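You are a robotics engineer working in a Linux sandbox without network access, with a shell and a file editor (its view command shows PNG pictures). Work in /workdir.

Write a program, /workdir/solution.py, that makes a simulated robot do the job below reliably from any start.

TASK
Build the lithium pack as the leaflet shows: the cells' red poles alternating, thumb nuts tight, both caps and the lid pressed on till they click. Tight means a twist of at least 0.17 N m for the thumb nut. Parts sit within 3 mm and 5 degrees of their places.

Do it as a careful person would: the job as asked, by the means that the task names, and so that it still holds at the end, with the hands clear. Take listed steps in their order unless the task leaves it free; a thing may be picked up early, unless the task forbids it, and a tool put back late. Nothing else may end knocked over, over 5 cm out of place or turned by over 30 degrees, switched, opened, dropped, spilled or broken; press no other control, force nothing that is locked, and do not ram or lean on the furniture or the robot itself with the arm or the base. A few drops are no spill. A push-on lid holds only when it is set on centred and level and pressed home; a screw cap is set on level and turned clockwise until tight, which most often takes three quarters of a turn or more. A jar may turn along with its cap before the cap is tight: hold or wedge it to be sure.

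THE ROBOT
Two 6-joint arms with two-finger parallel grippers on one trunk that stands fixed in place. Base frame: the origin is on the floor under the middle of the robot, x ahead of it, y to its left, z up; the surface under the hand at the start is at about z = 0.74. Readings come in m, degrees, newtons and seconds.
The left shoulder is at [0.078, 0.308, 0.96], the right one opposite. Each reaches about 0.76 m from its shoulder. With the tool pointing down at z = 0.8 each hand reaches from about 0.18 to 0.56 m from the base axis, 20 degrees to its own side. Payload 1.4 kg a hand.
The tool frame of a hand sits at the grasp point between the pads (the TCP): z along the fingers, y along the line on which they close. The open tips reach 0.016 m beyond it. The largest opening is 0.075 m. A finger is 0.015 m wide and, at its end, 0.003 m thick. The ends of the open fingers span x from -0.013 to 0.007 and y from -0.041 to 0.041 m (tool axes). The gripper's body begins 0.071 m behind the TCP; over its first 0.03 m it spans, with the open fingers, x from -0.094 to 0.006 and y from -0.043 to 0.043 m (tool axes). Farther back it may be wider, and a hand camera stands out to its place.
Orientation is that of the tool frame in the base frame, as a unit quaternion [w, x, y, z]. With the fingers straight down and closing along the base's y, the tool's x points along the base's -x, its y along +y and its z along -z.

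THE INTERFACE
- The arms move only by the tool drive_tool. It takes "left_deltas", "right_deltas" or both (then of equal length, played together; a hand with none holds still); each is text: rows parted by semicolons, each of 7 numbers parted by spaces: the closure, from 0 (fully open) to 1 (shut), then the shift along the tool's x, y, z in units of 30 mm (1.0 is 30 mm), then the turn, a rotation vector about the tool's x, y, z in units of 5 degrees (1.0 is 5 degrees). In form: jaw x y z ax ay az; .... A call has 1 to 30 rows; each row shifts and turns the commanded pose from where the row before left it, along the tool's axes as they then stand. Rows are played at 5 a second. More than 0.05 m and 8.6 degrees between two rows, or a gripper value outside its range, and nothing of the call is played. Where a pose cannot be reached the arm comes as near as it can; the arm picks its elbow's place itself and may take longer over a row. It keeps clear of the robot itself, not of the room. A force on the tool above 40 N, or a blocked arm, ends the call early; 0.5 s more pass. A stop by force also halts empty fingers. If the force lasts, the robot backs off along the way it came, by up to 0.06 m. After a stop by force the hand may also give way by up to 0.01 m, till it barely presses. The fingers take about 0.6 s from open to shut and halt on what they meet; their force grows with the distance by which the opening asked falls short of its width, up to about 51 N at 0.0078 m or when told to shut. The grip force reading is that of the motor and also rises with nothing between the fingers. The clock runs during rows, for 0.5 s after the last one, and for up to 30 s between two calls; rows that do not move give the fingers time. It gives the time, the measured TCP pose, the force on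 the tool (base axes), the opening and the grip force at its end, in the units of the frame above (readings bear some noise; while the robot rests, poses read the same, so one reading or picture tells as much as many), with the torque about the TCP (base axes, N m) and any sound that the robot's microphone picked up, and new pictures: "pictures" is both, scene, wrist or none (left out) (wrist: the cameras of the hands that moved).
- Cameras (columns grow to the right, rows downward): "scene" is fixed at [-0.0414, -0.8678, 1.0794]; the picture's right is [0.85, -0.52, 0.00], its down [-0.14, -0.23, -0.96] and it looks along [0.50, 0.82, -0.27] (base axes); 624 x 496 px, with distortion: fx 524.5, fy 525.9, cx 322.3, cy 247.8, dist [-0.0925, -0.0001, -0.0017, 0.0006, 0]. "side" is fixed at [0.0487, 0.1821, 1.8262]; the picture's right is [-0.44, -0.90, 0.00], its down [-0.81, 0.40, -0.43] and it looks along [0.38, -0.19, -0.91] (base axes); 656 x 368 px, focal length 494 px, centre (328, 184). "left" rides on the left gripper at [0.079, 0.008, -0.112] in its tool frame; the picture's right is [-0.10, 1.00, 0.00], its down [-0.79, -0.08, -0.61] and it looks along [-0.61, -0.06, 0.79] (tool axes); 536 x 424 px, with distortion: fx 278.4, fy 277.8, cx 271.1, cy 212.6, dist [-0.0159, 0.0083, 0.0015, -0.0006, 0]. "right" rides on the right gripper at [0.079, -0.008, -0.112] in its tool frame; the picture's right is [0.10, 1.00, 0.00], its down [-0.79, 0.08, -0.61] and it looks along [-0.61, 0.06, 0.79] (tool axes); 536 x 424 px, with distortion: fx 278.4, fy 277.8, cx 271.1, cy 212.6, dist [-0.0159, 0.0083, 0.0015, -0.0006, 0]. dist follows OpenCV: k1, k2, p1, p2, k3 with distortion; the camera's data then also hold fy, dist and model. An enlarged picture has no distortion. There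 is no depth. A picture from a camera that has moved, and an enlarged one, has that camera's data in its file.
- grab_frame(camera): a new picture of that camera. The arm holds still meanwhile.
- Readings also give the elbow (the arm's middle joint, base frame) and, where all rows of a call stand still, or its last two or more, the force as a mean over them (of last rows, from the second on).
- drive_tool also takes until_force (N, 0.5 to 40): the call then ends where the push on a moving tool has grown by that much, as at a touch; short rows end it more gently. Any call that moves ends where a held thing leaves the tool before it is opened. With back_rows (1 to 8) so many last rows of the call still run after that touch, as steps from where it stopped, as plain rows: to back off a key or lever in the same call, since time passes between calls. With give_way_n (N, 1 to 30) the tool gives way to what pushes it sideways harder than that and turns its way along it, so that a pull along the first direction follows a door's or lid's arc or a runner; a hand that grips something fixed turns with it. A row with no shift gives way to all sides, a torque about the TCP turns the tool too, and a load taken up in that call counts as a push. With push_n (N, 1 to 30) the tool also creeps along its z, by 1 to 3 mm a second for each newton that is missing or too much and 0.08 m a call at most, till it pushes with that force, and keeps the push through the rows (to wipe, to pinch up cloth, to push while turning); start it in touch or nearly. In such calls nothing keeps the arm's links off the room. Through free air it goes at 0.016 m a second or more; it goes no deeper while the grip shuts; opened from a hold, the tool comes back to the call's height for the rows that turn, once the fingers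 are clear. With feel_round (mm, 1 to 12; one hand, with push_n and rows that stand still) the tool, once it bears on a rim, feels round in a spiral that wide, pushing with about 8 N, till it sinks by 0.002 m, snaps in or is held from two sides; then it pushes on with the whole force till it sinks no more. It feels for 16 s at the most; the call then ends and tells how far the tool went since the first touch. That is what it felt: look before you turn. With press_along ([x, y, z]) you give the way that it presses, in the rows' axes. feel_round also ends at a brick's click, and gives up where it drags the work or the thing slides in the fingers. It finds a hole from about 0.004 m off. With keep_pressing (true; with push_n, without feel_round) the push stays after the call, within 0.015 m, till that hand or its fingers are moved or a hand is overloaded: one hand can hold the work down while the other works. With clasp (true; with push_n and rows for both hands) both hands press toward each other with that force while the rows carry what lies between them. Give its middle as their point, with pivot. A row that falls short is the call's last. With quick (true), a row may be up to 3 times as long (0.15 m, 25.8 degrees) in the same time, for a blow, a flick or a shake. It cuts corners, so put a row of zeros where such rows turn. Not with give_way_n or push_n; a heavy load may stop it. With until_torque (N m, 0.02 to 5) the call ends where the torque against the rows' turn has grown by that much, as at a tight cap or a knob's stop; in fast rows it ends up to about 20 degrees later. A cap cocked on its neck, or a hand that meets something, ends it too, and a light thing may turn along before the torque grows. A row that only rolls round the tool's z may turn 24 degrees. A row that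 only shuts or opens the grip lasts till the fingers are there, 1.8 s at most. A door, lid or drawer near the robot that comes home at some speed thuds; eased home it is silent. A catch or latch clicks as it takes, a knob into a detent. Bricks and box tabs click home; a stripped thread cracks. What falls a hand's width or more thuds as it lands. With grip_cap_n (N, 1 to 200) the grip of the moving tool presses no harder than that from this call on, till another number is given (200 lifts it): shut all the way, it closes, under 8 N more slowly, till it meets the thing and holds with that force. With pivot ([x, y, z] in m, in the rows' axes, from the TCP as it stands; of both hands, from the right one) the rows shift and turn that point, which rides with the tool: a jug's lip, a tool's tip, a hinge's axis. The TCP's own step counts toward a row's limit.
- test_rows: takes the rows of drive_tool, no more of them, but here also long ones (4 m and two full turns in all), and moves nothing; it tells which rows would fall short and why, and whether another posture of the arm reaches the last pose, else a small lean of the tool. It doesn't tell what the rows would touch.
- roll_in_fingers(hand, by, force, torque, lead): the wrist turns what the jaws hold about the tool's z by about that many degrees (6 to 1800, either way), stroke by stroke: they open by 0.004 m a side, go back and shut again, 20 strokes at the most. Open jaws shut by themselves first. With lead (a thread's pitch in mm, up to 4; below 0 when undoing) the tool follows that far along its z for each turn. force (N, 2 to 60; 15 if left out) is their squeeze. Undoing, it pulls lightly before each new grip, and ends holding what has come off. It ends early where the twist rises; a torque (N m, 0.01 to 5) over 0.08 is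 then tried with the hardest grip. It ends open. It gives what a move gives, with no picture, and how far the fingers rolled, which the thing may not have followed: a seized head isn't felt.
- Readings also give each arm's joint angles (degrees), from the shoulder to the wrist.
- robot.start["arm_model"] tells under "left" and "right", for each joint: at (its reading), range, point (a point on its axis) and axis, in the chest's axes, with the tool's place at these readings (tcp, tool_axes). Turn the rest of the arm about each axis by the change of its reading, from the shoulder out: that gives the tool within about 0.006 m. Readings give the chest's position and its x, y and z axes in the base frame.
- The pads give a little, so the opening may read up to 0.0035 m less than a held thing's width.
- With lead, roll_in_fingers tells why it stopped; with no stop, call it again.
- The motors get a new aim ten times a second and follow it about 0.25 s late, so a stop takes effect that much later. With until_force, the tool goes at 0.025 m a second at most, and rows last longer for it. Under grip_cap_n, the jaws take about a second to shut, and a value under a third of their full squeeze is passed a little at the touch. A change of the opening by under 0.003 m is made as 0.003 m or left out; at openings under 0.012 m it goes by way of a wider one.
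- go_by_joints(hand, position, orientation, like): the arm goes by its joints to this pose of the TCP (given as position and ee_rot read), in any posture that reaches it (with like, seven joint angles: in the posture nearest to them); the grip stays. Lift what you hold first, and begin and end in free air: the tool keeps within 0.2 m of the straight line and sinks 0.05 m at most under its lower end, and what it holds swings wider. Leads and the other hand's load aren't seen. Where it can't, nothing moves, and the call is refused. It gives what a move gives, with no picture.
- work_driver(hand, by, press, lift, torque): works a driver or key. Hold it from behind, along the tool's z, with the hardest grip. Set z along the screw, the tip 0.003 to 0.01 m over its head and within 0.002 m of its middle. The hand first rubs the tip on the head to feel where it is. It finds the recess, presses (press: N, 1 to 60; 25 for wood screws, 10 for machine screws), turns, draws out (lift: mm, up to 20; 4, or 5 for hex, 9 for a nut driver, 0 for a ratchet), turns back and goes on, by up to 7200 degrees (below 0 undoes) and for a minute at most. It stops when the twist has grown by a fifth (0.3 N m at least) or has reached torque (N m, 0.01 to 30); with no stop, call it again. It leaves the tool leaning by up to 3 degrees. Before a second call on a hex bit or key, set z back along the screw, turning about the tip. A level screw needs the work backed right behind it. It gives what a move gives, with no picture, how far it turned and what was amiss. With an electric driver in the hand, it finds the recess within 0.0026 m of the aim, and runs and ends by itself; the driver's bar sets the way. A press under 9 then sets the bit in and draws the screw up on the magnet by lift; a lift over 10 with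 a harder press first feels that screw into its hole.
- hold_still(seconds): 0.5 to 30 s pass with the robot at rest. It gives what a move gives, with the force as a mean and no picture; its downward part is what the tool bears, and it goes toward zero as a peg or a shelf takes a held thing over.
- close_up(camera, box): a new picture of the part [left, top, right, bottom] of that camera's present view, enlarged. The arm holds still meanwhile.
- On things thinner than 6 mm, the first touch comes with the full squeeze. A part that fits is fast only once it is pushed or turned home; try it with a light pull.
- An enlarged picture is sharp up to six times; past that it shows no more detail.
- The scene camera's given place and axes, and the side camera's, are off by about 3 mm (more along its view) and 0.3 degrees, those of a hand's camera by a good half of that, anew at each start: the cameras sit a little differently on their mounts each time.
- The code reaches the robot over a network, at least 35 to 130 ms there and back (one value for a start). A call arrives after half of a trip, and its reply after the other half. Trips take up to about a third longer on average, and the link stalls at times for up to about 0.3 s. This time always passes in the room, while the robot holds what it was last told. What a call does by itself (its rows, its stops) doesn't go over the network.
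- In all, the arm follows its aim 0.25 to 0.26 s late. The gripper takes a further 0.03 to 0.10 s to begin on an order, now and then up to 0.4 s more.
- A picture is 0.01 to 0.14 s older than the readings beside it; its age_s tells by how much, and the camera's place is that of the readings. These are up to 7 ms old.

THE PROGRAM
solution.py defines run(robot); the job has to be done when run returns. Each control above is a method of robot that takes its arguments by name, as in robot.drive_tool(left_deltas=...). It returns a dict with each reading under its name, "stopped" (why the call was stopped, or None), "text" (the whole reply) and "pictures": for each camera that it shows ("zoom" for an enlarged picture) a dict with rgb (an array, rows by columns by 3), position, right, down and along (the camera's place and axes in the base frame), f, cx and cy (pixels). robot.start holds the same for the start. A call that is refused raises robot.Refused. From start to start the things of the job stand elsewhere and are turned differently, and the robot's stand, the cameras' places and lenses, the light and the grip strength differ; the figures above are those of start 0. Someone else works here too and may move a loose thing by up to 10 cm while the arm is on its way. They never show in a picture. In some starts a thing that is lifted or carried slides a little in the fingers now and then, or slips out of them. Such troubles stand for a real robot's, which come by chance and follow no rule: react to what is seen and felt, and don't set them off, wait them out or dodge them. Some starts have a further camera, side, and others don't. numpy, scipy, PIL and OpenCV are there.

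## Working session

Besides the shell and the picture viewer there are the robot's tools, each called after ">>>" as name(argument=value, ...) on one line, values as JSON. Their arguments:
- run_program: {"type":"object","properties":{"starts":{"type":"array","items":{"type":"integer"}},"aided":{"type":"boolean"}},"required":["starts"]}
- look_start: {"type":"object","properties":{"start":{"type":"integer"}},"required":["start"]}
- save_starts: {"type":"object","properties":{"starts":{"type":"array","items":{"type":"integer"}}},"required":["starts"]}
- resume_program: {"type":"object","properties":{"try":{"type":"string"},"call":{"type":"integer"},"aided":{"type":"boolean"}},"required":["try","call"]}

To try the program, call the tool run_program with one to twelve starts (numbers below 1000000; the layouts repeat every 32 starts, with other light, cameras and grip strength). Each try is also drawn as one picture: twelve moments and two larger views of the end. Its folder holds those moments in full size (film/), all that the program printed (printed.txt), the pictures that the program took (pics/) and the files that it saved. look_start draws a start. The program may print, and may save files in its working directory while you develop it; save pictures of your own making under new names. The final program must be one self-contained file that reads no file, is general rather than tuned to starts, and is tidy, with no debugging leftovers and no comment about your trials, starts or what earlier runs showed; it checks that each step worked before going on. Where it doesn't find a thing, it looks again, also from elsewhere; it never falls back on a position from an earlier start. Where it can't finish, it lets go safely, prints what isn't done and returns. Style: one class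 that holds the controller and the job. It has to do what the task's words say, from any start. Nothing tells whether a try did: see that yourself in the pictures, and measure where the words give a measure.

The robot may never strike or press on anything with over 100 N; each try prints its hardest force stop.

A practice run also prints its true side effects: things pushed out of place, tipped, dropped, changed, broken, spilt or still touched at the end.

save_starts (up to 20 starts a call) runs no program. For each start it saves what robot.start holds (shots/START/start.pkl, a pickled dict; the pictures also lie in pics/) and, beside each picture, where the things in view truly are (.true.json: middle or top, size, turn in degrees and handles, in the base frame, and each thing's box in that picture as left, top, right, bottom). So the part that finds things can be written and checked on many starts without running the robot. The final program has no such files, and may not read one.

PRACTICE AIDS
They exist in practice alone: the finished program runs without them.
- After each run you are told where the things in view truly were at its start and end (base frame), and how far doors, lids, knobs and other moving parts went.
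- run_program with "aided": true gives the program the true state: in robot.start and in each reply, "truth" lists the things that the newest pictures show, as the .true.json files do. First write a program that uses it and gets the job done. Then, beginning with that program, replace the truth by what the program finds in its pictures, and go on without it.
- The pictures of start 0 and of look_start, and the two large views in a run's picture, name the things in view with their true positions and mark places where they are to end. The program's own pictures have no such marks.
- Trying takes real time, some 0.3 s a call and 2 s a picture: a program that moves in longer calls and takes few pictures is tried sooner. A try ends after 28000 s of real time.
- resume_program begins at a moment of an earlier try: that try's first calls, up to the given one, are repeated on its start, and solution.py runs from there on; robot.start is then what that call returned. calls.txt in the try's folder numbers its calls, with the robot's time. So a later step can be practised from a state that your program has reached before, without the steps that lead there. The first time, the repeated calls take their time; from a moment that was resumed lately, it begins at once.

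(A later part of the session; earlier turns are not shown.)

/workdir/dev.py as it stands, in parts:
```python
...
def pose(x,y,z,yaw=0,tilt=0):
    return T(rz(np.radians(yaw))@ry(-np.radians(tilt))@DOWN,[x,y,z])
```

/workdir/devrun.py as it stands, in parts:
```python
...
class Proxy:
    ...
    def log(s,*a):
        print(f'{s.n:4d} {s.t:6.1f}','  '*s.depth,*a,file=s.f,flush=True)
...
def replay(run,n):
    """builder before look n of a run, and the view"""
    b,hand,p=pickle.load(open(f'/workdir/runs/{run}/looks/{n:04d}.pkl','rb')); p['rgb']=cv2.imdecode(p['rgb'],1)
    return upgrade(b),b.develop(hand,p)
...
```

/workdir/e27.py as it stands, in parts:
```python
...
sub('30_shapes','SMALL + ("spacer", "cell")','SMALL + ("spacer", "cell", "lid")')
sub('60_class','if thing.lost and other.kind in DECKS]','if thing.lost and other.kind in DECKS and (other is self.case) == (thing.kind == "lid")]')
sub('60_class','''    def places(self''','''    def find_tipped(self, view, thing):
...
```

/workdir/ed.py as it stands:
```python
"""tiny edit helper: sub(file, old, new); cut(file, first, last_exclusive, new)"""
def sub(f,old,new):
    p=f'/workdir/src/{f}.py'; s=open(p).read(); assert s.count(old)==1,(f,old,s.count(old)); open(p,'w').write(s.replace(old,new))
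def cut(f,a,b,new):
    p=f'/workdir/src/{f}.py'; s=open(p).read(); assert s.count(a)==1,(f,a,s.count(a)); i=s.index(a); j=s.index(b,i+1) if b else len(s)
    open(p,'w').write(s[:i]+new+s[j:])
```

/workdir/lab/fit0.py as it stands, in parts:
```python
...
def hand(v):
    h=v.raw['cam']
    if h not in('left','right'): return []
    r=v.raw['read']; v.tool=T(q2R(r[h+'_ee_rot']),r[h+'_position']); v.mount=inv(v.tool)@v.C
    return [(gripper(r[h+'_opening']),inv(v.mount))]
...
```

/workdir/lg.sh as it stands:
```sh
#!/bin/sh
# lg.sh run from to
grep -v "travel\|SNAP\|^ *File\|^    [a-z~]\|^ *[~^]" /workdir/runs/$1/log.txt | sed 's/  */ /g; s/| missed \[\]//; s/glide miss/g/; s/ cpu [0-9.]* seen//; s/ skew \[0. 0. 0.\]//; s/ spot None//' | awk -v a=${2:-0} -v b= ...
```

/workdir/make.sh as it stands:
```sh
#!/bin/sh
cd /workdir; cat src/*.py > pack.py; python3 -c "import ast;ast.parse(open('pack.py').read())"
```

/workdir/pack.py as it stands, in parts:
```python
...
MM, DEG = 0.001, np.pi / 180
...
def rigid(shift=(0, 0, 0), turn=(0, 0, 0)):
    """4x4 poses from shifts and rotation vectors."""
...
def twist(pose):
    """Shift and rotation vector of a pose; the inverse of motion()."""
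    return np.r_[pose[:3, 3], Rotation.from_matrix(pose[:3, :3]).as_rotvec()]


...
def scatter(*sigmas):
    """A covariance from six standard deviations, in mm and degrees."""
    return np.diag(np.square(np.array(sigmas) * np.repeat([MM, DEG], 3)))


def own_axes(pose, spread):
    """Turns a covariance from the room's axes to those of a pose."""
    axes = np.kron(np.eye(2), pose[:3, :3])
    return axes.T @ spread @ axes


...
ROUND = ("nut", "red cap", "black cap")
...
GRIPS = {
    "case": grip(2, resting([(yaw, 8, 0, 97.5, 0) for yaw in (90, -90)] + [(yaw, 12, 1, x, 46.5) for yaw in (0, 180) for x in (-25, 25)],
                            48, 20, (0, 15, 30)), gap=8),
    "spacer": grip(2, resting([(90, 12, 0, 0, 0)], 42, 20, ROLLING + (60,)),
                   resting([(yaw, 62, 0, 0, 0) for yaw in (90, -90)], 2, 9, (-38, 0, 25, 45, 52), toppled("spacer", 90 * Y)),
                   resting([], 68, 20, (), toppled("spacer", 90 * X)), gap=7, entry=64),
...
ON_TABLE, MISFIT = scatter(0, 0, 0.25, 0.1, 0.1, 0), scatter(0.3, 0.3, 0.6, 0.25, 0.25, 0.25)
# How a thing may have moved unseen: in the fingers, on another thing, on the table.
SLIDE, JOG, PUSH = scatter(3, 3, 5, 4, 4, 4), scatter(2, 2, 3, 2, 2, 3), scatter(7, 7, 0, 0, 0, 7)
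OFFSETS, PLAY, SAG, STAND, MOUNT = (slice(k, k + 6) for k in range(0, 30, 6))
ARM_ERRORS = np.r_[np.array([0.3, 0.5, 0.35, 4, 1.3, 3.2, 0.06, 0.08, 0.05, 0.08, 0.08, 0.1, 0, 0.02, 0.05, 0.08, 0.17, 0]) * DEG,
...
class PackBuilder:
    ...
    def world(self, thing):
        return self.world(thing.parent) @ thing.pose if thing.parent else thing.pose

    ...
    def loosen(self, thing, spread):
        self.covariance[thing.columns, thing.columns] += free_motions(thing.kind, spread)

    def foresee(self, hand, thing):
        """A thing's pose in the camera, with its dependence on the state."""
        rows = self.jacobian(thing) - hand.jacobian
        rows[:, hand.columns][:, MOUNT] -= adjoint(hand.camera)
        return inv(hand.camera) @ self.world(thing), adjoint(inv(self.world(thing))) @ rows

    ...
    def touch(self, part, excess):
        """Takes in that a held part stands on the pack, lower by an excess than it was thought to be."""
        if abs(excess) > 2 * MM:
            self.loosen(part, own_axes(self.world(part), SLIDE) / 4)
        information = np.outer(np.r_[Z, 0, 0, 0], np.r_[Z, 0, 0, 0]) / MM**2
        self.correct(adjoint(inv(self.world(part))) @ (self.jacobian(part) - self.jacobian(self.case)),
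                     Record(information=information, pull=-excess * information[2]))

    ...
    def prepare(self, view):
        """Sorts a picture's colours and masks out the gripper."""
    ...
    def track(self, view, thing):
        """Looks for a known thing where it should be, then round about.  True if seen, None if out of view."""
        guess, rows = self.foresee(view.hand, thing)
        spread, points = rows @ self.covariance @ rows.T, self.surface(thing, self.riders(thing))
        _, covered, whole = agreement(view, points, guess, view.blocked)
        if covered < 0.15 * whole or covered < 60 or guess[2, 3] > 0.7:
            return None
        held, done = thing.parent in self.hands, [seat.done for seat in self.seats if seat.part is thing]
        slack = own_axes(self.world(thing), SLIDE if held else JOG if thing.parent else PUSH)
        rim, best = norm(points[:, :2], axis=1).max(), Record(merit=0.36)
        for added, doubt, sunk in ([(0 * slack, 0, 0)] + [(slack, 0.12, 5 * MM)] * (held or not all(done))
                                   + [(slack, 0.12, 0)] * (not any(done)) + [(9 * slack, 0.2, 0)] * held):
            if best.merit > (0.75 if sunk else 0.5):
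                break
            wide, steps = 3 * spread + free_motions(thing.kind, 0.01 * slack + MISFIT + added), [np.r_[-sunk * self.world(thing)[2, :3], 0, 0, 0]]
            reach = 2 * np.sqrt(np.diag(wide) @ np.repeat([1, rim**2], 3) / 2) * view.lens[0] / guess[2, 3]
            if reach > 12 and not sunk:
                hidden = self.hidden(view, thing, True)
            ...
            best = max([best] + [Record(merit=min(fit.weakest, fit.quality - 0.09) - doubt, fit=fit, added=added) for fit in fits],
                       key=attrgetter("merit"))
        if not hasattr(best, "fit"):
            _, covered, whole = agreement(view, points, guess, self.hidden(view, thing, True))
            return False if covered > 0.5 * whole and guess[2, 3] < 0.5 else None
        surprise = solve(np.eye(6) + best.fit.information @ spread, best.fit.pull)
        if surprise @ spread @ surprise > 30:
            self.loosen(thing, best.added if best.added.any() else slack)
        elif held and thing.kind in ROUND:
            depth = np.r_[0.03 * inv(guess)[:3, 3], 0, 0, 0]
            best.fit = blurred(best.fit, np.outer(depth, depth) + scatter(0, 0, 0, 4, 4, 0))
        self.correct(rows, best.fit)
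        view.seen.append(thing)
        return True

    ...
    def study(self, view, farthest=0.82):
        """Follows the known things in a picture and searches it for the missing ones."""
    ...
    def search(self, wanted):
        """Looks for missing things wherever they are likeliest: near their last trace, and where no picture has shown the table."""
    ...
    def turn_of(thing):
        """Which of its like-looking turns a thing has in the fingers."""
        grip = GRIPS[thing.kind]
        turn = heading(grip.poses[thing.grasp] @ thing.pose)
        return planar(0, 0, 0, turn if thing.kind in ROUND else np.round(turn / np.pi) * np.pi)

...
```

```bash
cd /workdir; python3 - <<'E'
from ed import *
sub('60_class','''# How a thing may have moved unseen: in the fingers, on another thing, on the table.
SLIDE, JOG, PUSH = scatter(3, 3, 5, 4, 4, 4), scatter(2, 2, 3, 2, 2, 3), scatter(7, 7, 0, 0, 0, 7)
''','''# How a thing may have moved unseen: in the fingers (which keep a round one aligned), on another thing, on the table.
SLIDE, ROUND_SLIDE = scatter(3, 3, 5, 4, 4, 4), scatter(2, 2, 4, 0.7, 0.7, 0.7)
JOG, PUSH = scatter(2, 2, 3, 2, 2, 3), scatter(7, 7, 0, 0, 0, 7)
''')
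sub('60_class','''        slack = own_axes(self.world(thing), SLIDE if held else JOG if thing.parent else PUSH)
''','''        slack = own_axes(self.world(thing), (ROUND_SLIDE if thing.kind in ROUND else SLIDE) if held else JOG if thing.parent else PUSH)
''')
sub('60_class','''        elif held and thing.kind in ROUND:
            depth''','''        if held and thing.kind in ROUND:
            depth''')
sub('60_class','''        if abs(excess) > 2 * MM:
            self.loosen(part, own_axes(self.world(part), SLIDE) / 4)
''','''        if abs(excess) > 2 * MM:
            self.loosen(part, self.slack(part) / 4)
''')
sub('60_class','''        slack = own_axes(self.world(thing), (ROUND_SLIDE if thing.kind in ROUND else SLIDE) if held else JOG if thing.parent else PUSH)
        rim, best = norm(points[:, :2], axis=1).max(), Record(merit=0.36)
''','''        slack, rim, best = self.slack(thing), norm(points[:, :2], axis=1).max(), Record(merit=0.36)
''')
sub('60_class','''    def foresee(self, hand, thing):''','''    def slack(self, thing):
        """How a thing may have moved unseen, in its own axes."""
        if thing.parent in self.hands:
            return own_axes(self.world(thing), ROUND_SLIDE if thing.kind in ROUND else SLIDE)
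        return own_axes(self.world(thing), JOG if thing.parent else PUSH)

    def foresee(self, hand, thing):''')
E
./make.sh
cat > t102.py <<'E'
"""held round parts: in-hand pose after look, logged versus now"""
from off import *
from devrun import *
import re
for line in open('tmp/slides.txt'):
    run,n=line.split()[:2]
    if not os.path.exists(f'runs/{run}/looks/{int(n):04d}.pkl'): continue
    b,v=replay(run,int(n)); t=v.hand.held
    f=lambda:twist(t.pose@inv(b.turn_of(t))@GRIPS[t.kind].poses[t.grasp])/U
    p=f(); b.study(v); 
    print(line.strip().replace('slide','was'),'now',f()-p,t in v.seen,flush=True)
E
python3 t102.py
```

```text
024_start0 840 [take r nut 18 t20] was [-2.0, 0.0, -3.4, -0.0, -0.4, 0.0] now [-0.5  0.  -0.3 -0.  -0.3  0. ] True
024_start5 827 [take r nut 18 t30] was [2.4, -0.1, 0.4, 0.2, 0.1, -0.1] now [ 0.2 -0.1  0.1  0.2  0.1 -0.1] True
024_start6 580 [take r nut 16 t20] was [-0.6, -0.0, -2.4, 0.1, 0.4, -0.0] now [ 0.4 -0.   0.2  0.   0.2 -0. ] True
024_start6 625 [take l nut 16 t0] was [-1.9, -0.2, 5.4, 0.5, 0.0, -0.0] now [ 1.  -0.2  0.8  0.4  0.9  0.3] True
024_start7 441 [take r nut 14 t0] was [3.1, -0.0, 3.9, -0.1, 1.1, -0.0] now [-0.2  0.  -0.2 -0.1 -0.1 -0. ] True
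028_start10 460 [insert r nut 18 t0] was [1.5, -1.0, 0.5, -2.6, -10.5, 0.4] now [ 0.  -0.   0.   0.1  0.1 -0. ] True
028_start10 466 [insert r nut 18 t0] was [0.0, 0.4, -0.4, 1.1, -1.0, -0.0] now [ 0.   0.  -0.   0.1  0.3 -0. ] True
028_start14 550 [take l nut 13 t0] was [-0.1, 0.2, -2.5, -0.2, -0.1, 0.0] now [ 0.   0.1  0.  -0.2 -0.   0. ] True
028_start15 829 [take r nut 17 t30] was [3.4, -0.1, 3.5, 0.2, 0.2, -0.1] now [-1.1 -0.1 -0.6  0.1 -0.3 -0.1] True
028_start9 1024 [take r nut 18 t0] was [0.3, 0.0, -3.0, -0.0, 0.2, 0.0] now [ 0.2  0.   0.1 -0.   0.2  0. ] True
035_start19 993 [take r black cap 20 t0] was [-0.4, -0.0, -2.5, 0.0, -0.0, 0.0] now [-0. -0. -0.  0. -0.  0.] True
035_start22 1278 [take l red cap 19 t10] was [-2.5, -0.3, 2.8, 0.0, -0.2, -0.0] now [ 0.1 -0.2 -0.1  0.   0.  -0. ] True
036_start25 925 [take r nut 18 t0] was [-0.3, -0.1, -2.3, 0.0, 0.2, -0.0] now [ 0.2 -0.1  0.2  0.   0.1 -0. ] True
036_start27 537 [take l nut 13 t0] was [-0.9, 0.1, -3.3, -0.0, -0.5, 0.0] now [-0.7  0.1 -0.5 -0.  -0.5  0. ] True
039_start65 435 [take l nut 15 t0] was [0.3, -0.1, 2.6, 0.0, 0.1, -0.0] now [ 0.1 -0.1 -0.   0.   0.1 -0. ] True
039_start65 784 [take r nut 16 t0] was [-0.1, -0.0, 2.3, 0.0, -0.3, 0.0] now [-0.3 -0.  -0.4  0.  -0.2  0. ] True
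039_start67 727 [take r nut 18 t0] was [0.4, 0.0, -3.6, -0.0, 0.3, 0.0] now [ 0.3  0.   0.1 -0.   0.2  0. ] True
039_start73 649 [take r nut 17 t0] was [-1.4, -0.0, -3.6, 0.0, -0.6, 0.0] now [-0.2 -0.  -0.1  0.  -0.1  0. ] True
039_start82 546 [take l nut 18 t0] was [1.4, 0.0, -2.3, 0.0, 0.2, -0.0] now [-0.   0.   0.1 -0.   0.1 -0. ] True
039_start82 755 [take r nut 16 t0] was [0.1, -0.0, -2.9, 0.0, 0.3, -0.0] now [ 0.  -0.  -0.2  0.   0.  -0. ] True
041_start135 496 [insert r nut 14 t0] was [3.8, -1.0, -0.9, -3.1, -14.5, 0.8] now [-0.  -0.1  0.   0.  -0.   0. ] True
041_start135 523 [insert r nut 14 t0] was [2.6, -2.3, 1.4, -2.2, -13.5, 0.6] now [-0.5 -1.4 -0.1  1.1  0.6 -0.1] True
041_start135 551 [set_down r nut 14 t0] was [-2.3, 0.2, 1.7, 0.6, 2.4, 0.0] now [ 2.6  1.6 -0.9 -0.2  0.7 -0. ] True
041_start153 966 [take r red cap 19 t0] was [-0.5, -0.0, -3.9, 0.0, -0.0, 0.0] now [ 0.1  0.   0.1  0.   0.  -0. ] True
041_start154 756 [insert r nut 14 t0] was [-16.3, 1.3, 14.5, 4.8, 29.8, -3.4] now [ 1.1 -0.9  0.4  0.7  0.1  0. ] True
041_start157 665 [insert r nut 15 t0] was [2.3, -0.1, 1.4, 0.4, -12.1, 0.3] now [-0. -0.  0.  0.  0.  0.] True
041_start157 671 [insert r nut 15 t0] was [3.0, -0.7, -2.2, -0.5, -3.3, 0.0] now [-0.2 -0.2  0.2 -0.8  0.6  0. ] True
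041_start157 688 [insert r nut 15 t0] was [3.0, 0.4, 1.5, 3.2, -13.4, 0.1] now [-0.   0.1  0.   0.4 -0.2  0. ] True
041_start157 692 [insert r nut 15 t0] was [5.5, -1.1, -4.8, -1.1, -3.6, 0.1] now [-0.  -0.   0.  -0.1  0.3  0. ] True
041_start158 755 [take r nut 18 t0] was [0.7, -0.1, -2.8, 0.0, 0.3, -0.0] now [ 0.3 -0.1  1.   0.   0.2 -0. ] True
```

```bash
cd /workdir; cat > t103.py <<'E'
"""in-hand jumps of round parts between consecutive looks"""
import re,glob,numpy as np
for f in sorted(glob.glob('runs/0[2-4]*/log.txt')):
    last=None; kind=None
    for l in open(f):
        m=re.search(r'take \[\w+ (nut|red cap|black cap|\w+) ',l)
        if m: kind=m.group(1); last=None
        m=re.search(r'in hand \[(.*)\]',l)
        if m:
            v=np.array(m.group(1).split(),float)
            if last is not None and kind in('nut','red cap','black cap') and np.linalg.norm((v-last)[:3])>2.2: print(f.split('/')[1],l.split()[0],kind.replace(' ','_'),np.round(v-last,1).tolist())
            last=v
E
python3 t103.py > tmp/jumps.txt; wc -l tmp/jumps.txt; cat tmp/jumps.txt
```

```text
11 tmp/jumps.txt
028_start10 460 nut [1.8, -0.9, 0.9, -2.6, -10.4, 0.4]
028_start10 466 nut [-1.5, 1.4, -0.9, 3.7, 9.5, -0.4]
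032_start37 2841 red_cap [4.4, -0.4, -4.3, -0.6, -6.2, 0.4]
041_start135 496 nut [4.3, -1.0, -1.2, -3.1, -14.7, 0.8]
041_start135 523 nut [-1.3, -1.3, 2.4, 1.1, 0.7, -0.2]
041_start135 551 nut [-4.3, 1.2, 0.3, -1.4, 13.8, -0.1]
041_start154 756 nut [-16.5, 1.2, 13.3, 4.8, 29.8, -3.4]
041_start157 665 nut [2.4, -0.1, 0.6, 0.4, -12.1, 0.3]
041_start157 671 nut [0.7, -0.6, -3.6, -0.9, 8.8, -0.3]
041_start157 688 nut [0.0, 1.7, 4.0, 6.4, -10.6, 0.0]
041_start157 692 nut [2.5, -1.5, -6.3, -4.3, 9.8, 0.0]
```

```bash
cd /workdir; grep -l slides *.py *.sh; cat sl.sh; ./lg.sh 024_start6 618 630 200;  ./lg.sh 035_start22 1270 1285 200
```

```text
ev.py
t102.py
#!/bin/sh
# short log: sl.sh run from to
./lg.sh $1 ${2:-0} ${3:-99999} 400 | grep -v " g \[\|line_up\|bear\| jaws\| release\| withdraw\| lift \| look \(left\|right\)\|look_at" | sed "s/; the commanded pose is now the measured one//g; s/\['stop.*//; s/(the readings are from after the stop)//" | cut -c1-${4:-170}
 618 954.8 g [ 0.6 -1.1 4.8] [-0.4 0.1 0.1] F [ 2.7 0.2 10.2] z 35.8
 619 955.5 g [ 0.6 -1. 4.5] [-0.4 0.1 0.1] F [ 0.9 1.8 10.7] z 35.5
 620 956.3 g [ 0.6 -1.1 4.3] [-0.6 0.1 0.1] F [1.6 1.1 9.6] z 35.2
 621 957.1 g [ 0.5 -1. 4.3] [-0.5 0.1 0.1] F [-3.5 4.3 8.7] z 35.3
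 622 957.1 look left blackcap20 nut16  
 623 958.2 jaws 0.0 -> 20.5 59.6
 623 958.2 lift left 0.021
 624 959.7 g [ 1.9 2.8 -15.6] [ 0.5 1.1 -0.3] F [-7.8 7.2 3.6] z 1.4
 625 959.7 look left blackcap20 nut16 lid6  in hand [-1.9 -0.2 5.4 0.5 0. -0. ]
 625 959.7 insert [left nut 16 tilt 0 cost 0.0] nut at (25, -25)
 628 967.8 look left nut18 nut16 nut13 bar12 bar11 spacer9 lid6 cell5 cell4 cell3 cell2 rack1 case0  in hand [-1.9 -0.2 5.6 0.6 0. -0. ]
 628 967.8 line_up left nut 16 0.0006 
 629 969.2 g [-0.6 -0.2 0.6] [-0.1 -0.3 0.1] F [ 4.4 -2.6 0.3] z 127.6
 630 970.0 g [-1.2 0.6 0.1] [0.1 0.2 0.1] F [-3.7 0.6 -0.8] z 127.1
1270 1938.1 g [-1.6 1.3 2.7] [-0. 0.2 -0.1] F [ 3.5 2.3 14. ] z 138.8
1271 1939.0 g [-1.8 1.4 2.6] [ 0. 0.2 -0.1] F [ 1.3 2.4 11.8] z 138.7
1272 1939.8 g [-1.8 1.4 2.4] [ 0.1 0.3 -0.2] F [-1.4 3.2 12.9] z 138.5
1273 1940.7 g [-1.8 1.4 2.4] [ 0.1 0.3 -0.2] F [-1.3 3.2 11.5] z 138.5
1274 1940.7 look left nut17 bar10 cell4 cell2 case0 | missed ['cell 5', 'nut 13', 'nut 14', 'nut 16', 'red cap 19'] 
1275 1940.7 look left redcap19 nut17 bar12 bar10 cell4 cell2 case0 | missed ['cell 5', 'nut 13', 'nut 14', 'nut 16'] 
1276 1943.5 jaws 0.0 -> 19.2 56.0
1276 1943.5 lift left 0.026
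1277 1944.8 g [ -3.3 -8.3 -17.1] [ 1.5 -0.3 0.7] F [-5.1 2.6 0.2] z 119.1
1278 1944.8 look left redcap19 nut17 bar12 cell4 cell2 case0 | missed ['cell 5', 'nut 13', 'nut 14', 'nut 16'] in hand [-2.5 -0.3 2.8 0. -0.2 -0. ]
1278 1944.8 insert [left red cap 19 tilt 10 g2 cost 2.2] red cap at (-75, -25)
1280 1950.3 look left blackcap20 redcap19 nut17 nut15 bar12 bar11 bar10 spacer9 spacer8 spacer7 cell4 cell3 cell2 rack1 case0 | missed ['cell 5', 'nut 13', 'nut 14', 'nut 16'] in hand [-2.5 -0.3 2.8 -
1280 1950.3 line_up left red cap 19 0.0006 
1281 1952.2 g [ 1.5 0.8 -0.1] [0. 0. 0.1] F [0.4 1. 0.9] z 125.3
1282 1953.1 g [ 0.1 0.1 -0.7] [0. 0.1 0.1] F [-0.1 0. 0.4] z 124.8
1283 1953.1 look left blackcap20 redcap19 nut17 nut15 bar12 bar11 bar10 spacer9 spacer8 spacer7 cell4 cell3 cell2 rack1 case0 | missed ['cell 5', 'nut 13', 'nut 14', 'nut 16'] in hand [-2.8 -0.4 3.1 0
1284 1956.0 g [ 0.2 -1.8 8.4] [ 0.4 -0.1 0.2] F [0.4 0.7 7.8] z 113.8
1284 1956.0 LANDED red cap [1.8 0.6 4.4] tilt 0.4 in
1285 1956.9 g [ 0.1 -1.8 7.6] [ 0.4 -0.3 0.1] F [0.8 0.9 6.2] z 114.0
1285 1956.9 fasten left red cap at (-75, -25)
1285 1956.9 bear left -8
```

```bash
cd /workdir; cat > t104.py <<'E'
"""synthetic slides of held round parts: residual after one and three looks"""
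import sys,os
if len(sys.argv)>1:
    import importlib.util
    sp=importlib.util.spec_from_file_location('pack',sys.argv[1]); m=importlib.util.module_from_spec(sp); sys.modules['pack']=m; sp.loader.exec_module(m)
from off import *
from devrun import *
import re,copy
rng=np.random.default_rng(1); cases=[]
for f in sorted(glob.glob('runs/041*/log.txt')):
    kind=None
    for l in open(f):
        m=re.search(r'take \[\w+ (nut|red cap|black cap|\w+) ',l)
        if m: kind=m.group(1)
        if 'in hand' in l and kind in ROUND: cases.append((f.split('/')[1],int(l.split()[0])))
res=[]
for k in rng.choice(len(cases),40,replace=False):
    run,n=cases[k]
    b,v=replay(run,n); t=v.hand.held; b.prepare(v); b.track(v,t); good=t.pose.copy()
    b,v=replay(run,n); t=v.hand.held; b.prepare(v)
    d=np.array([rng.normal(0,2),0,rng.uniform(-7,3)])*MM
    t.pose=rigid(d)@t.pose; out=[]
    for i in range(3):
        s=b.track(v,t); out.append((t.pose-good)[:3,3]/MM)
    res.append([norm(out[0][:2]),abs(out[0][2]),norm(out[2][:2]),abs(out[2][2])])
    if max(res[-1][2:])>2: print(run,n,t.kind,d/MM,out[0],out[2],s,flush=True)
print(np.median(res,0),np.percentile(res,90,axis=0),np.max(res,0))
E
cat src_v7/*.py > tmp/pack_v7.py; (python3 t104.py tmp/pack_v7.py > tmp/o1.txt 2>&1 &  python3 t104.py > tmp/o2.txt 2>&1; wait); cat tmp/o1.txt; echo; cat tmp/o2.txt
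```

```text
041_start133 654 nut [-0.   0.  -2.3] [ 0.4 -0.  -2.2] [ 0.8 -0.1 -2.1] True
041_start157 695 nut [-0.6  0.  -6.9] [-2.4  0.3  4.7] [-2.3  0.2  5. ] True
041_start158 819 nut [-2.2  0.  -4.2] [ 0.8  0.  -2.1] [ 1.  -0.1 -2.1] True
041_start142 399 nut [ 0.5  0.  -2.2] [ 0.7  0.  -2.1] [ 0.9 -0.1 -2.1] True
041_start133 744 nut [ 1.5  0.  -6.8] [ 3.4 -0.2 -6.1] [ 3.3 -0.2 -6. ] True
041_start157 671 nut [-3.   0.   1.9] [-2.6  0.   5.1] [-1.9  0.5  4.9] True
041_start133 677 nut [-2.4  0.  -6.4] [ 2.6 -0.2 -6.6] [ 2.6 -0.2 -6.7] True
041_start159 925 red cap [ 1.4  0.  -5.4] [ 1.6 -0.  -4.9] [ 1.8 -0.1 -4.5] True
041_start157 665 nut [-0.   0.  -3.8] [-0.1  0.  -3.9] [-3.   0.3  0.8] True
041_start157 787 nut [ 0.9  0.  -5.2] [ 1.3 -0.  -4.3] [ 1.4 -0.  -3.6] True
041_start135 520 nut [ 0.5  0.  -6.9] [ 1.2 -1.1 -2.1] [ 1.2 -1.1 -2. ] True
041_start152 989 black cap [ 0.7  0.  -2.7] [ 0.9 -0.  -2.4] [ 1.  -0.  -2.2] True
041_start159 739 nut [ 1.3  0.  -3.6] [ 1.4 -0.  -3.3] [ 1.4 -0.1 -3. ] True
041_start156 680 nut [ 1.7  0.  -5.7] [ 1.9  0.  -5.4] [ 2.   0.1 -5. ] True
041_start135 870 nut [ 0.   0.  -2.8] [ 0.3 -0.  -2.6] [ 0.5 -0.1 -2.2] True
[0.8 1.6 0.9 1.5] [2.4 4.9 2.  4.9] [4.2 6.6 3.3 6.7]

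041_start133 654 nut [-0.   0.  -2.3] [ 0.4 -0.  -2.2] [ 0.8 -0.1 -2.1] True
041_start158 819 nut [-2.2  0.  -4.2] [ 0.8  0.  -2.1] [ 1.  -0.1 -2.1] True
041_start142 399 nut [ 0.5  0.  -2.2] [ 0.7  0.  -2.1] [ 0.8 -0.1 -2.1] True
041_start133 744 nut [ 1.5  0.  -6.8] [ 3.3 -0.2 -6.1] [ 3.3 -0.2 -6. ] True
041_start157 671 nut [-3.   0.   1.9] [-5.6  1.2  3.2] [ 2.5  0.2 -3.5] True
041_start159 925 red cap [ 1.4  0.  -5.4] [ 1.6 -0.  -4.9] [ 1.8 -0.1 -4.5] True
041_start157 787 nut [ 0.9  0.  -5.2] [ 1.3 -0.  -4.3] [ 1.4 -0.  -3.6] True
041_start135 520 nut [ 0.5  0.  -6.9] [ 1.7 -0.2 -2.7] [ 1.4 -0.2 -2.3] True
041_start156 937 nut [-4.5  0.  -0.7] [-2.5  1.   3.4] [-1.5  0.6  2.5] True
041_start152 989 black cap [ 0.7  0.  -2.7] [ 0.9 -0.  -2.4] [ 1.  -0.  -2.2] True
041_start159 739 nut [ 1.3  0.  -3.6] [ 1.4 -0.  -3.3] [ 1.4 -0.1 -3. ] True
041_start156 680 nut [ 1.7  0.  -5.7] [ 1.9  0.  -5.4] [ 2.   0.1 -5.1] True
041_start135 870 nut [ 0.   0.  -2.8] [ 0.4 -0.  -2.6] [ 0.6 -0.1 -2.2] True
[0.7 1.5 0.7 1.4] [1.9 3.9 1.8 3.6] [5.7 6.1 3.3 6. ]
```

```bash
cd /workdir; cat t100.py; cat > t105.py <<'E'
import re,glob
for f in sorted(glob.glob('runs/0[2-4]*/log.txt')):
    L=open(f).read().split('\n')
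    for i,l in enumerate(L):
        m=re.search(r'LANDED (cell|spacer) \[(.*)\] tilt (\S+) in',l)
        if m:
            for k in L[i+1:i+3]:
                z=re.search(r'glide miss .* z (\S+)',k)
                if z:
                    if float(z.group(1))>12.5 or float(m.group(2).split()[2])>56: print(f.split('/')[1],re.sub(r'\s+',' ',l),'|',re.sub(r'\s+',' ',k))
                    break
E
python3 t105.py
```

```text
import glob,re,numpy as np,collections
np.set_printoptions(precision=1,suppress=True,linewidth=200)
S=collections.defaultdict(list)
for f in sorted(glob.glob('runs/03[5-9]_start*/log.txt')+glob.glob('runs/04*_start*/log.txt')):
    L=open(f).read().split('\n')
    for i,l in enumerate(L):
        if 'LANDED' in l:
            kind=l.split('LANDED ')[1].split(' [')[0]; land=np.array(l.split('[')[1].split(']')[0].split(),float)
            fin=np.nan; F=np.nan
            if l.endswith(' in'):
                g=[m for m in L[i+1:i+4] if 'glide miss' in m]
                if g: fin=float(g[0].split('[')[1].split(']')[0].split()[2])-3; F=float(g[0].split('F [')[1].split(']')[0].split()[2])
            S[kind].append((land[2],l.endswith(' in'),fin,F,f[5:17].strip('/l')+':'+l.split()[0],np.hypot(*land[:2])))
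for k,v in S.items():
    a=np.array([r[0] for r in v if r[1]]); print(k,'in',len(a),np.percentile(a,[0,5,50,95]),np.sort(a)[-6:],' RIM',np.sort([r[0] for r in v if not r[1]]))
    w=sorted([r for r in v if r[1] and np.isfinite(r[2])],key=lambda r:-r[2]); print('    final median %.1f'%np.median([r[2] for r in w]),[(round(r[2],1),r[3],r[4]) for r in w[:4]])
024_start0  94 145.8 LANDED spacer [ 0.5 -0.2 58.5] tilt 0.3 in |  95 147.6 glide miss [0.3 0.3 5.2] [-0.1 -0.1 -0.1] F [-4.8 5.7 0.6] z 7.0
024_start4  96 121.8 LANDED spacer [ 0.5 1.9 51.8] tilt 0.5 in |  97 123.6 glide miss [-1.3 1.3 15.6] [-0.2 0.5 0. ] F [-2.8 1.6 9.9] z 18.0
024_start4  229 221.5 LANDED spacer [-0.4 -1.3 56.3] tilt 0.2 in |  230 223.3 glide miss [ 1. -0.5 6.6] [ 0.2 -0.1 0. ] F [0.7 0.3 1.2] z 9.2
024_start7  312 424.4 LANDED cell [ 0.9 0.2 57.9] tilt 0.3 in |  313 426.2 glide miss [1.1 2. 4.5] [-0.3 0.2 -0.1] F [-6. 4.7 -4.3] z 6.2
028_start11  53 86.0 LANDED spacer [ 0. 0.7 57.8] tilt 0.2 in |  54 87.8 glide miss [1.4 0.2 5.8] [ 0.1 -0.3 0.1] F [-3.4 2.2 0. ] z 8.0
028_start8  196 289.9 LANDED spacer [ 2.2 -0.1 59.7] tilt 0.7 in |  197 291.6 glide miss [0.3 1.4 5.3] [-0.5 -0.1 0.5] F [-1. 0.1 1.2] z 7.3
032_start33  176 231.2 LANDED cell [ 0.7 0.8 57. ] tilt 0.5 in |  177 233.0 glide miss [-0.9 -1.3 26.3] [-0.3 0.6 0.1] F [ 1.6 1. 11. ] z 28.5
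032_start35  343 404.9 LANDED spacer [ 0.1 0.4 56.3] tilt 0.5 in |  344 406.8 glide miss [ 0.5 -0.5 4.3] [ 0.1 -0.2 0.3] F [ 0. 0.4 -0.1] z 6.4
032_start39  205 314.4 LANDED spacer [ 0.4 1. 55.2] tilt 0.1 in |  206 316.2 glide miss [13.4 -5.3 32. ] [ 1.3 -2.3 -0.3] F [ 0.3 2.6 14.4] z 34.0
035_start22  174 276.2 LANDED spacer [ 1.5 1.2 59.3] tilt 0.6 in |  175 278.1 glide miss [0.2 0. 4.3] [ 0.1 -0.1 0.2] F [-0.5 0.7 1.4] z 6.4
039_start80  256 386.0 LANDED cell [ 1.1 0.7 57.7] tilt 0.5 in |  257 387.8 glide miss [-0.2 -1.5 7. ] [-0.3 -0. -0.1] F [ 0.3 -0.5 -5.2] z 9.0
041_start155  90 149.4 LANDED spacer [-1.1 0.2 56.4] tilt 0.3 in |  91 151.2 glide miss [ 1.3 -0.1 6. ] [-0.1 0.1 -0.3] F [0.2 0.3 0.4] z 7.7
041_start155  120 183.6 LANDED spacer [-3.2 2.1 59.7] tilt 0.7 in |  121 185.4 glide miss [ 3.6 -2.7 59.6] [-2. 0.1 -0. ] F [-2.2 1.2 27.2] z 61.6
041_start155  202 271.1 LANDED spacer [-1.4 -0.2 52.9] tilt 0.3 in |  203 272.9 glide miss [ 2. -8. 40.8] [2. 0.8 0.3] F [-4.6 1.9 18.9] z 42.9
```

```bash
cd /workdir; ./lg.sh 024_start4 94 112 170; echo; ./lg.sh 032_start33 174 192 170; echo;  ./lg.sh 032_start39 203 222 170; echo; ./lg.sh 041_start155 112 135 170
```

```text
 94 119.7 g [-0.7 0.7 0.4] [-0.2 0.2 -0.1] F [ 0.9 -0.1 -1.3] z 75.8
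 95 119.7 look left nut16 nut14 bar10 spacer8 spacer7 lid6 rack1 case0  in hand [ 3.4 1.5 -8. 1. -2.4 -0.1]
 96 121.8 g [-1.6 1.1 2.8] [-0.2 0.5 0. ] F [-0.8 1. 1. ] z 57.2
 96 121.8 LANDED spacer [ 0.5 1.9 51.8] tilt 0.5 in
 97 123.6 g [-1.3 1.3 15.6] [-0.2 0.5 0. ] F [-2.8 1.6 9.9] z 18.0
 97 123.6 fasten left spacer at (0, 0)
 97 123.6 bear left -3
 98 124.3 release left case 0
 98 124.3 bear left 0
 100 126.7 ! drive_tool {} None ["left hand out of reach, approached as far as the arm can: row 1 (row 1: the arm can't take that pose from this posture; short by 0.0 m a
 100 126.7 jaws 26.0 -> 26.2 0.1
 100 126.7 withdraw left spacer 8
 101 128.5 g [16.2 -8.1 -1.3] [-0.2 0.7 -0. ] F [ 3.7 -2.7 -1.3] z 100.4
 102 128.5 look left nut16 nut14 bar10 spacer8 spacer7 lid6 case0  
 102 128.5 INSPECT spacer at (0, 0) [3.2 9.6 0.2] True False
 102 128.5 fill spacer at (0, 0)
 102 128.5 INSPECT spacer at (0, 0) [3.2 9.6 0.2] True False
 102 128.5 take [left spacer 8 tilt 0 cost 0.0]
 103 129.5 jaws 26.0 -> 26.2 0.0
 105 130.7 look left nut16 nut14 bar10 spacer8 spacer7 lid6 case0  
 105 130.7 line_up left spacer 8 0.0015
 106 132.1 g [ 1.8 0.4 -2.4] [-0.5 3.1 0.4] F [ 2. -2.2 -0.8] z 93.7
 107 132.9 g [ 2.5 -0.4 1.3] [-0.1 0.9 0.1] F [ 0.5 -0.1 -0.7] z 97.4
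 108 133.7 g [ 2.9 -0.9 1.6] [-0.1 0.6 -0.2] F [ 1.6 -1. 0.2] z 97.6
 109 134.4 g [ 2.6 -1.3 1.5] [-0. 0.4 -0.3] F [ 2.2 -1.3 -1. ] z 97.6
 110 135.3 g [ 1.5 -1.6 1.9] [0.3 0.5 0.1] F [-4.5 2.9 0.1] z 98.0
 111 135.3 look left nut16 nut14 bar10 spacer8 spacer7 lid6 case0  
 112 136.3 g [ 1.8 -1.5 3.4] [0.1 0.1 0.1] F [-6.1 3.7 0.5] z 99.0

 174 228.6 g [-0.6 -1.2 1.9] [-0.1 0.3 0. ] F [-0.8 2. -6. ] z 77.2
 175 228.6 forget case 0
 175 228.6 look left cell5 cell4 cell3 cell2 | missed ['case 0', 'spacer 7', 'spacer 8', 'spacer 9'] in hand [-0. -0. -0.5 0.1 0.1 0.1]
 176 231.2 g [-0.7 -0.7 8. ] [0.1 0.5 0.1] F [ 4.1 -2.1 -2.4] z 62.2
 176 231.2 LANDED cell [ 0.7 0.8 57. ] tilt 0.5 in
 177 233.0 g [-0.9 -1.3 26.3] [-0.3 0.6 0.1] F [ 1.6 1. 11. ] z 28.5
 177 233.0 fasten left cell at (-75, 0)
 177 233.0 bear left -3
 178 234.4 release left case 0
 178 234.4 bear left 0
 180 236.9 jaws 44.0 -> 43.7 0.2
 180 236.9 withdraw left cell 5
 181 238.5 g [-2.1 0.6 -2.2] [-0.6 -0.2 0. ] F [ 4.3 -0.2 -0.5] z 156.1
 182 238.5 look left cell4 cell3 | missed ['case 0', 'cell 5', 'spacer 7', 'spacer 8', 'spacer 9'] 
 183 238.5 look left cell4 cell3 | missed ['case 0', 'cell 5', 'spacer 7', 'spacer 8', 'spacer 9'] 
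 183 238.5 TROUBLE the cell is not where it should be
 183 238.5 recover
 183 238.5 search 
 183 238.5 look_at 
 184 241.4 jaws 75.0 -> 74.9 0.0
 186 245.0 look left redcap19 nut16 nut13 spacer9 cell3 | missed ['case 0', 'cell 2', 'cell 5', 'spacer 7', 'spacer 8'] 
 186 245.0 look_at 
 187 246.7 jaws 75.0 -> 74.9 0.1
 189 247.7 forget cell 2
 189 247.7 look left redcap19 nut16 nut15 nut13 spacer9 cell4 cell3 rack1 | missed ['case 0', 'cell 2', 'cell 5', 'spacer 7', 'spacer 8'] 
 189 247.7 look_at 
 190 250.3 jaws 75.0 -> 74.9 0.1
 192 252.1 look left blackcap20 redcap19 nut17 nut16 nut15 nut13 spacer9 cell4 cell3 rack1 | missed ['case 0', 'cell 2', 'cell 5', 'spacer 7', 'spacer 8'] 
 192 252.1 look_at 

 203 312.2 g [-0.5 0.3 -1.5] [-0.2 0.2 -0.1] F [-0.9 -0.1 -0.7] z 73.5
 204 312.2 look left blackcap20 nut16 nut15 bar12 bar10 spacer9 spacer8 spacer7 lid6 cell4 cell2 rack1 case0  in hand [ 8.3 -0.3 -0.2 -0.6 -1.4 0.3]
 205 314.4 g [ 1. -0.3 6.2] [-0. -0.1 -0.2] F [ 2.8 -2.1 5.2] z 60.2
 205 314.4 LANDED spacer [ 0.4 1. 55.2] tilt 0.1 in
 206 316.2 g [13.4 -5.3 32. ] [ 1.3 -2.3 -0.3] F [ 0.3 2.6 14.4] z 34.0
 206 316.2 fasten left spacer at (0, 0)
 206 316.2 bear left -3
 207 317.3 release left case 0
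 207 317.3 bear left 0
 209 320.2 jaws 26.0 -> 25.9 0.1
 209 320.2 withdraw left spacer 9
 210 321.6 g [-0.1 0.3 -3.3] [-0.3 0.2 -0. ] F [-0.1 0. -1.7] z 122.5
 211 321.6 look left blackcap20 nut16 nut15 bar12 bar10 spacer7 lid6 cell4 cell2 rack1 case0 | missed ['spacer 9'] 
 212 321.6 look left blackcap20 nut16 nut15 bar12 bar10 spacer7 lid6 cell4 cell2 rack1 case0 | missed ['spacer 9'] 
 212 321.6 TROUBLE the spacer is not where it should be
 212 321.6 recover
 212 321.6 search 
 212 321.6 fill spacer at (0, 0)
 212 321.6 INSPECT spacer at (0, 0) [15.7 27.4 0. ] False False
 212 321.6 take [right spacer 9 tilt 0 g1 cost 11.9]
 214 329.9 jaws 26.0 -> 26.6 0.1
 216 334.8 look right blackcap20 nut16 nut15 bar10 spacer7 cell4 cell3 cell2 rack1 case0 | missed ['spacer 9'] 
 217 334.8 look right blackcap20 nut16 nut15 bar10 spacer8 spacer7 cell4 cell3 cell2 case0 | missed ['rack 1', 'spacer 9'] 
 217 334.8 TROUBLE the spacer is not where it should be
 217 334.8 recover
 217 334.8 search 
 217 334.8 fill spacer at (0, 0)
 217 334.8 take [right spacer 9 tilt 0 g1 cost 13.9]
 218 338.9 jaws 26.0 -> 26.6 0.1
 220 340.0 look right blackcap20 nut16 nut15 bar10 spacer7 cell4 cell3 cell2 rack1 case0 | missed ['spacer 9'] 
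 221 340.0 look right blackcap20 nut16 nut15 bar10 spacer8 spacer7 cell4 cell3 cell2 case0 | missed ['rack 1', 'spacer 9'] 
 221 340.0 forget spacer 9
 221 340.0 TROUBLE the spacer is not where it should be
 221 340.0 recover
 221 340.0 search 
 221 340.0 look_at 
 222 342.4 jaws 75.0 -> 74.9 0.0

 112 177.4 g [ 0.3 0.4 -0.6] [ 0.2 -0.1 0.1] F [-2.4 2.7 0.6] z 74.4
 113 177.4 look left nut16 nut15 bar11 spacer8 spacer7 lid6 case0  in hand [ 0.8 0.2 -0.7 -0.1 0.1 0. ]
 114 178.4 g [-0.1 -0.7 -0.3] [0.1 0.1 0.1] F [-0.4 1.1 0. ] z 74.7
 115 179.2 g [-0.1 -0.7 -0.3] [0.1 0.1 0.1] F [ 0.1 -0.4 1.1] z 74.7
 116 180.0 g [-1.4 0.8 -3. ] [0.1 0.1 0. ] F [ 1.6 -2.4 -1.3] z 72.0
 117 180.8 g [-1.6 0.9 -1.9] [0.1 0.1 0. ] F [ 0.8 -0.8 -2.7] z 73.1
 118 181.6 g [-0.2 -0.9 1.1] [-0.1 -0. 0. ] F [-1.5 1.9 -1.2] z 76.1
 119 181.6 look left nut16 nut15 bar11 spacer8 spacer7 lid6 case0  in hand [ 0.8 0.2 -0.7 -0.1 0.1 -0. ]
 120 183.6 g [ 2.1 -3.2 10.7] [-0.6 -0.2 0.1] F [-0.3 0.6 4.3] z 64.7
 120 183.6 LANDED spacer [-3.2 2.1 59.7] tilt 0.7 in
 121 185.4 g [ 3.6 -2.7 59.6] [-2. 0.1 -0. ] F [-2.2 1.2 27.2] z 61.6
 121 185.4 fasten left spacer at (0, 0)
 121 185.4 bear left -3
 122 186.4 release left case 0
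 122 186.4 bear left 0
 124 189.9 jaws 26.0 -> 26.1 0.0
 124 189.9 withdraw left spacer 8
 125 191.4 g [ 0.3 -0.8 -3. ] [0.2 0.1 0. ] F [ 5.4 -6.5 0.4] z 151.2
 126 191.4 look left nut16 nut15 bar11 bar10 spacer8 spacer7 lid6 case0  
 126 191.4 INSPECT spacer at (0, 0) [-2.5 0.8 60.6 2.4] True False
 126 191.4 fill spacer at (0, 0)
 126 191.4 INSPECT spacer at (0, 0) [-2.5 0.8 60.6 2.4] True False
 126 191.4 take [left spacer 8 tilt 0 g1 cost 0.0]
 127 192.5 jaws 26.0 -> 26.1 0.1
 129 193.5 look left nut16 nut15 nut13 bar11 bar10 spacer8 spacer7 lid6 case0  
 129 193.5 line_up left spacer 8 0.0015
 130 194.8 g [ 1.6 -1.8 4.7] [-0.6 -0.1 -0.1] F [0. 0.1 1.8] z 154.3
 131 195.5 g [-0.7 0.5 -0.3] [-0.1 -0.1 -0.1] F [-0.3 0. 1.7] z 149.3
 132 195.5 look left nut16 nut15 bar11 bar10 spacer8 spacer7 lid6 case0  
 133 196.6 g [-0.6 1.1 -0.5] [ 0.1 -0. -0.1] F [-1.8 0.6 -0.3] z 149.1
 134 196.6 look left nut16 nut15 bar11 bar10 spacer8 spacer7 lid6 case0  
 135 197.7 g [ 1.5 -1.4 -0.1] [-0.1 -0.2 0.2] F [-1.4 1.1 -0.5] z 149.5
```

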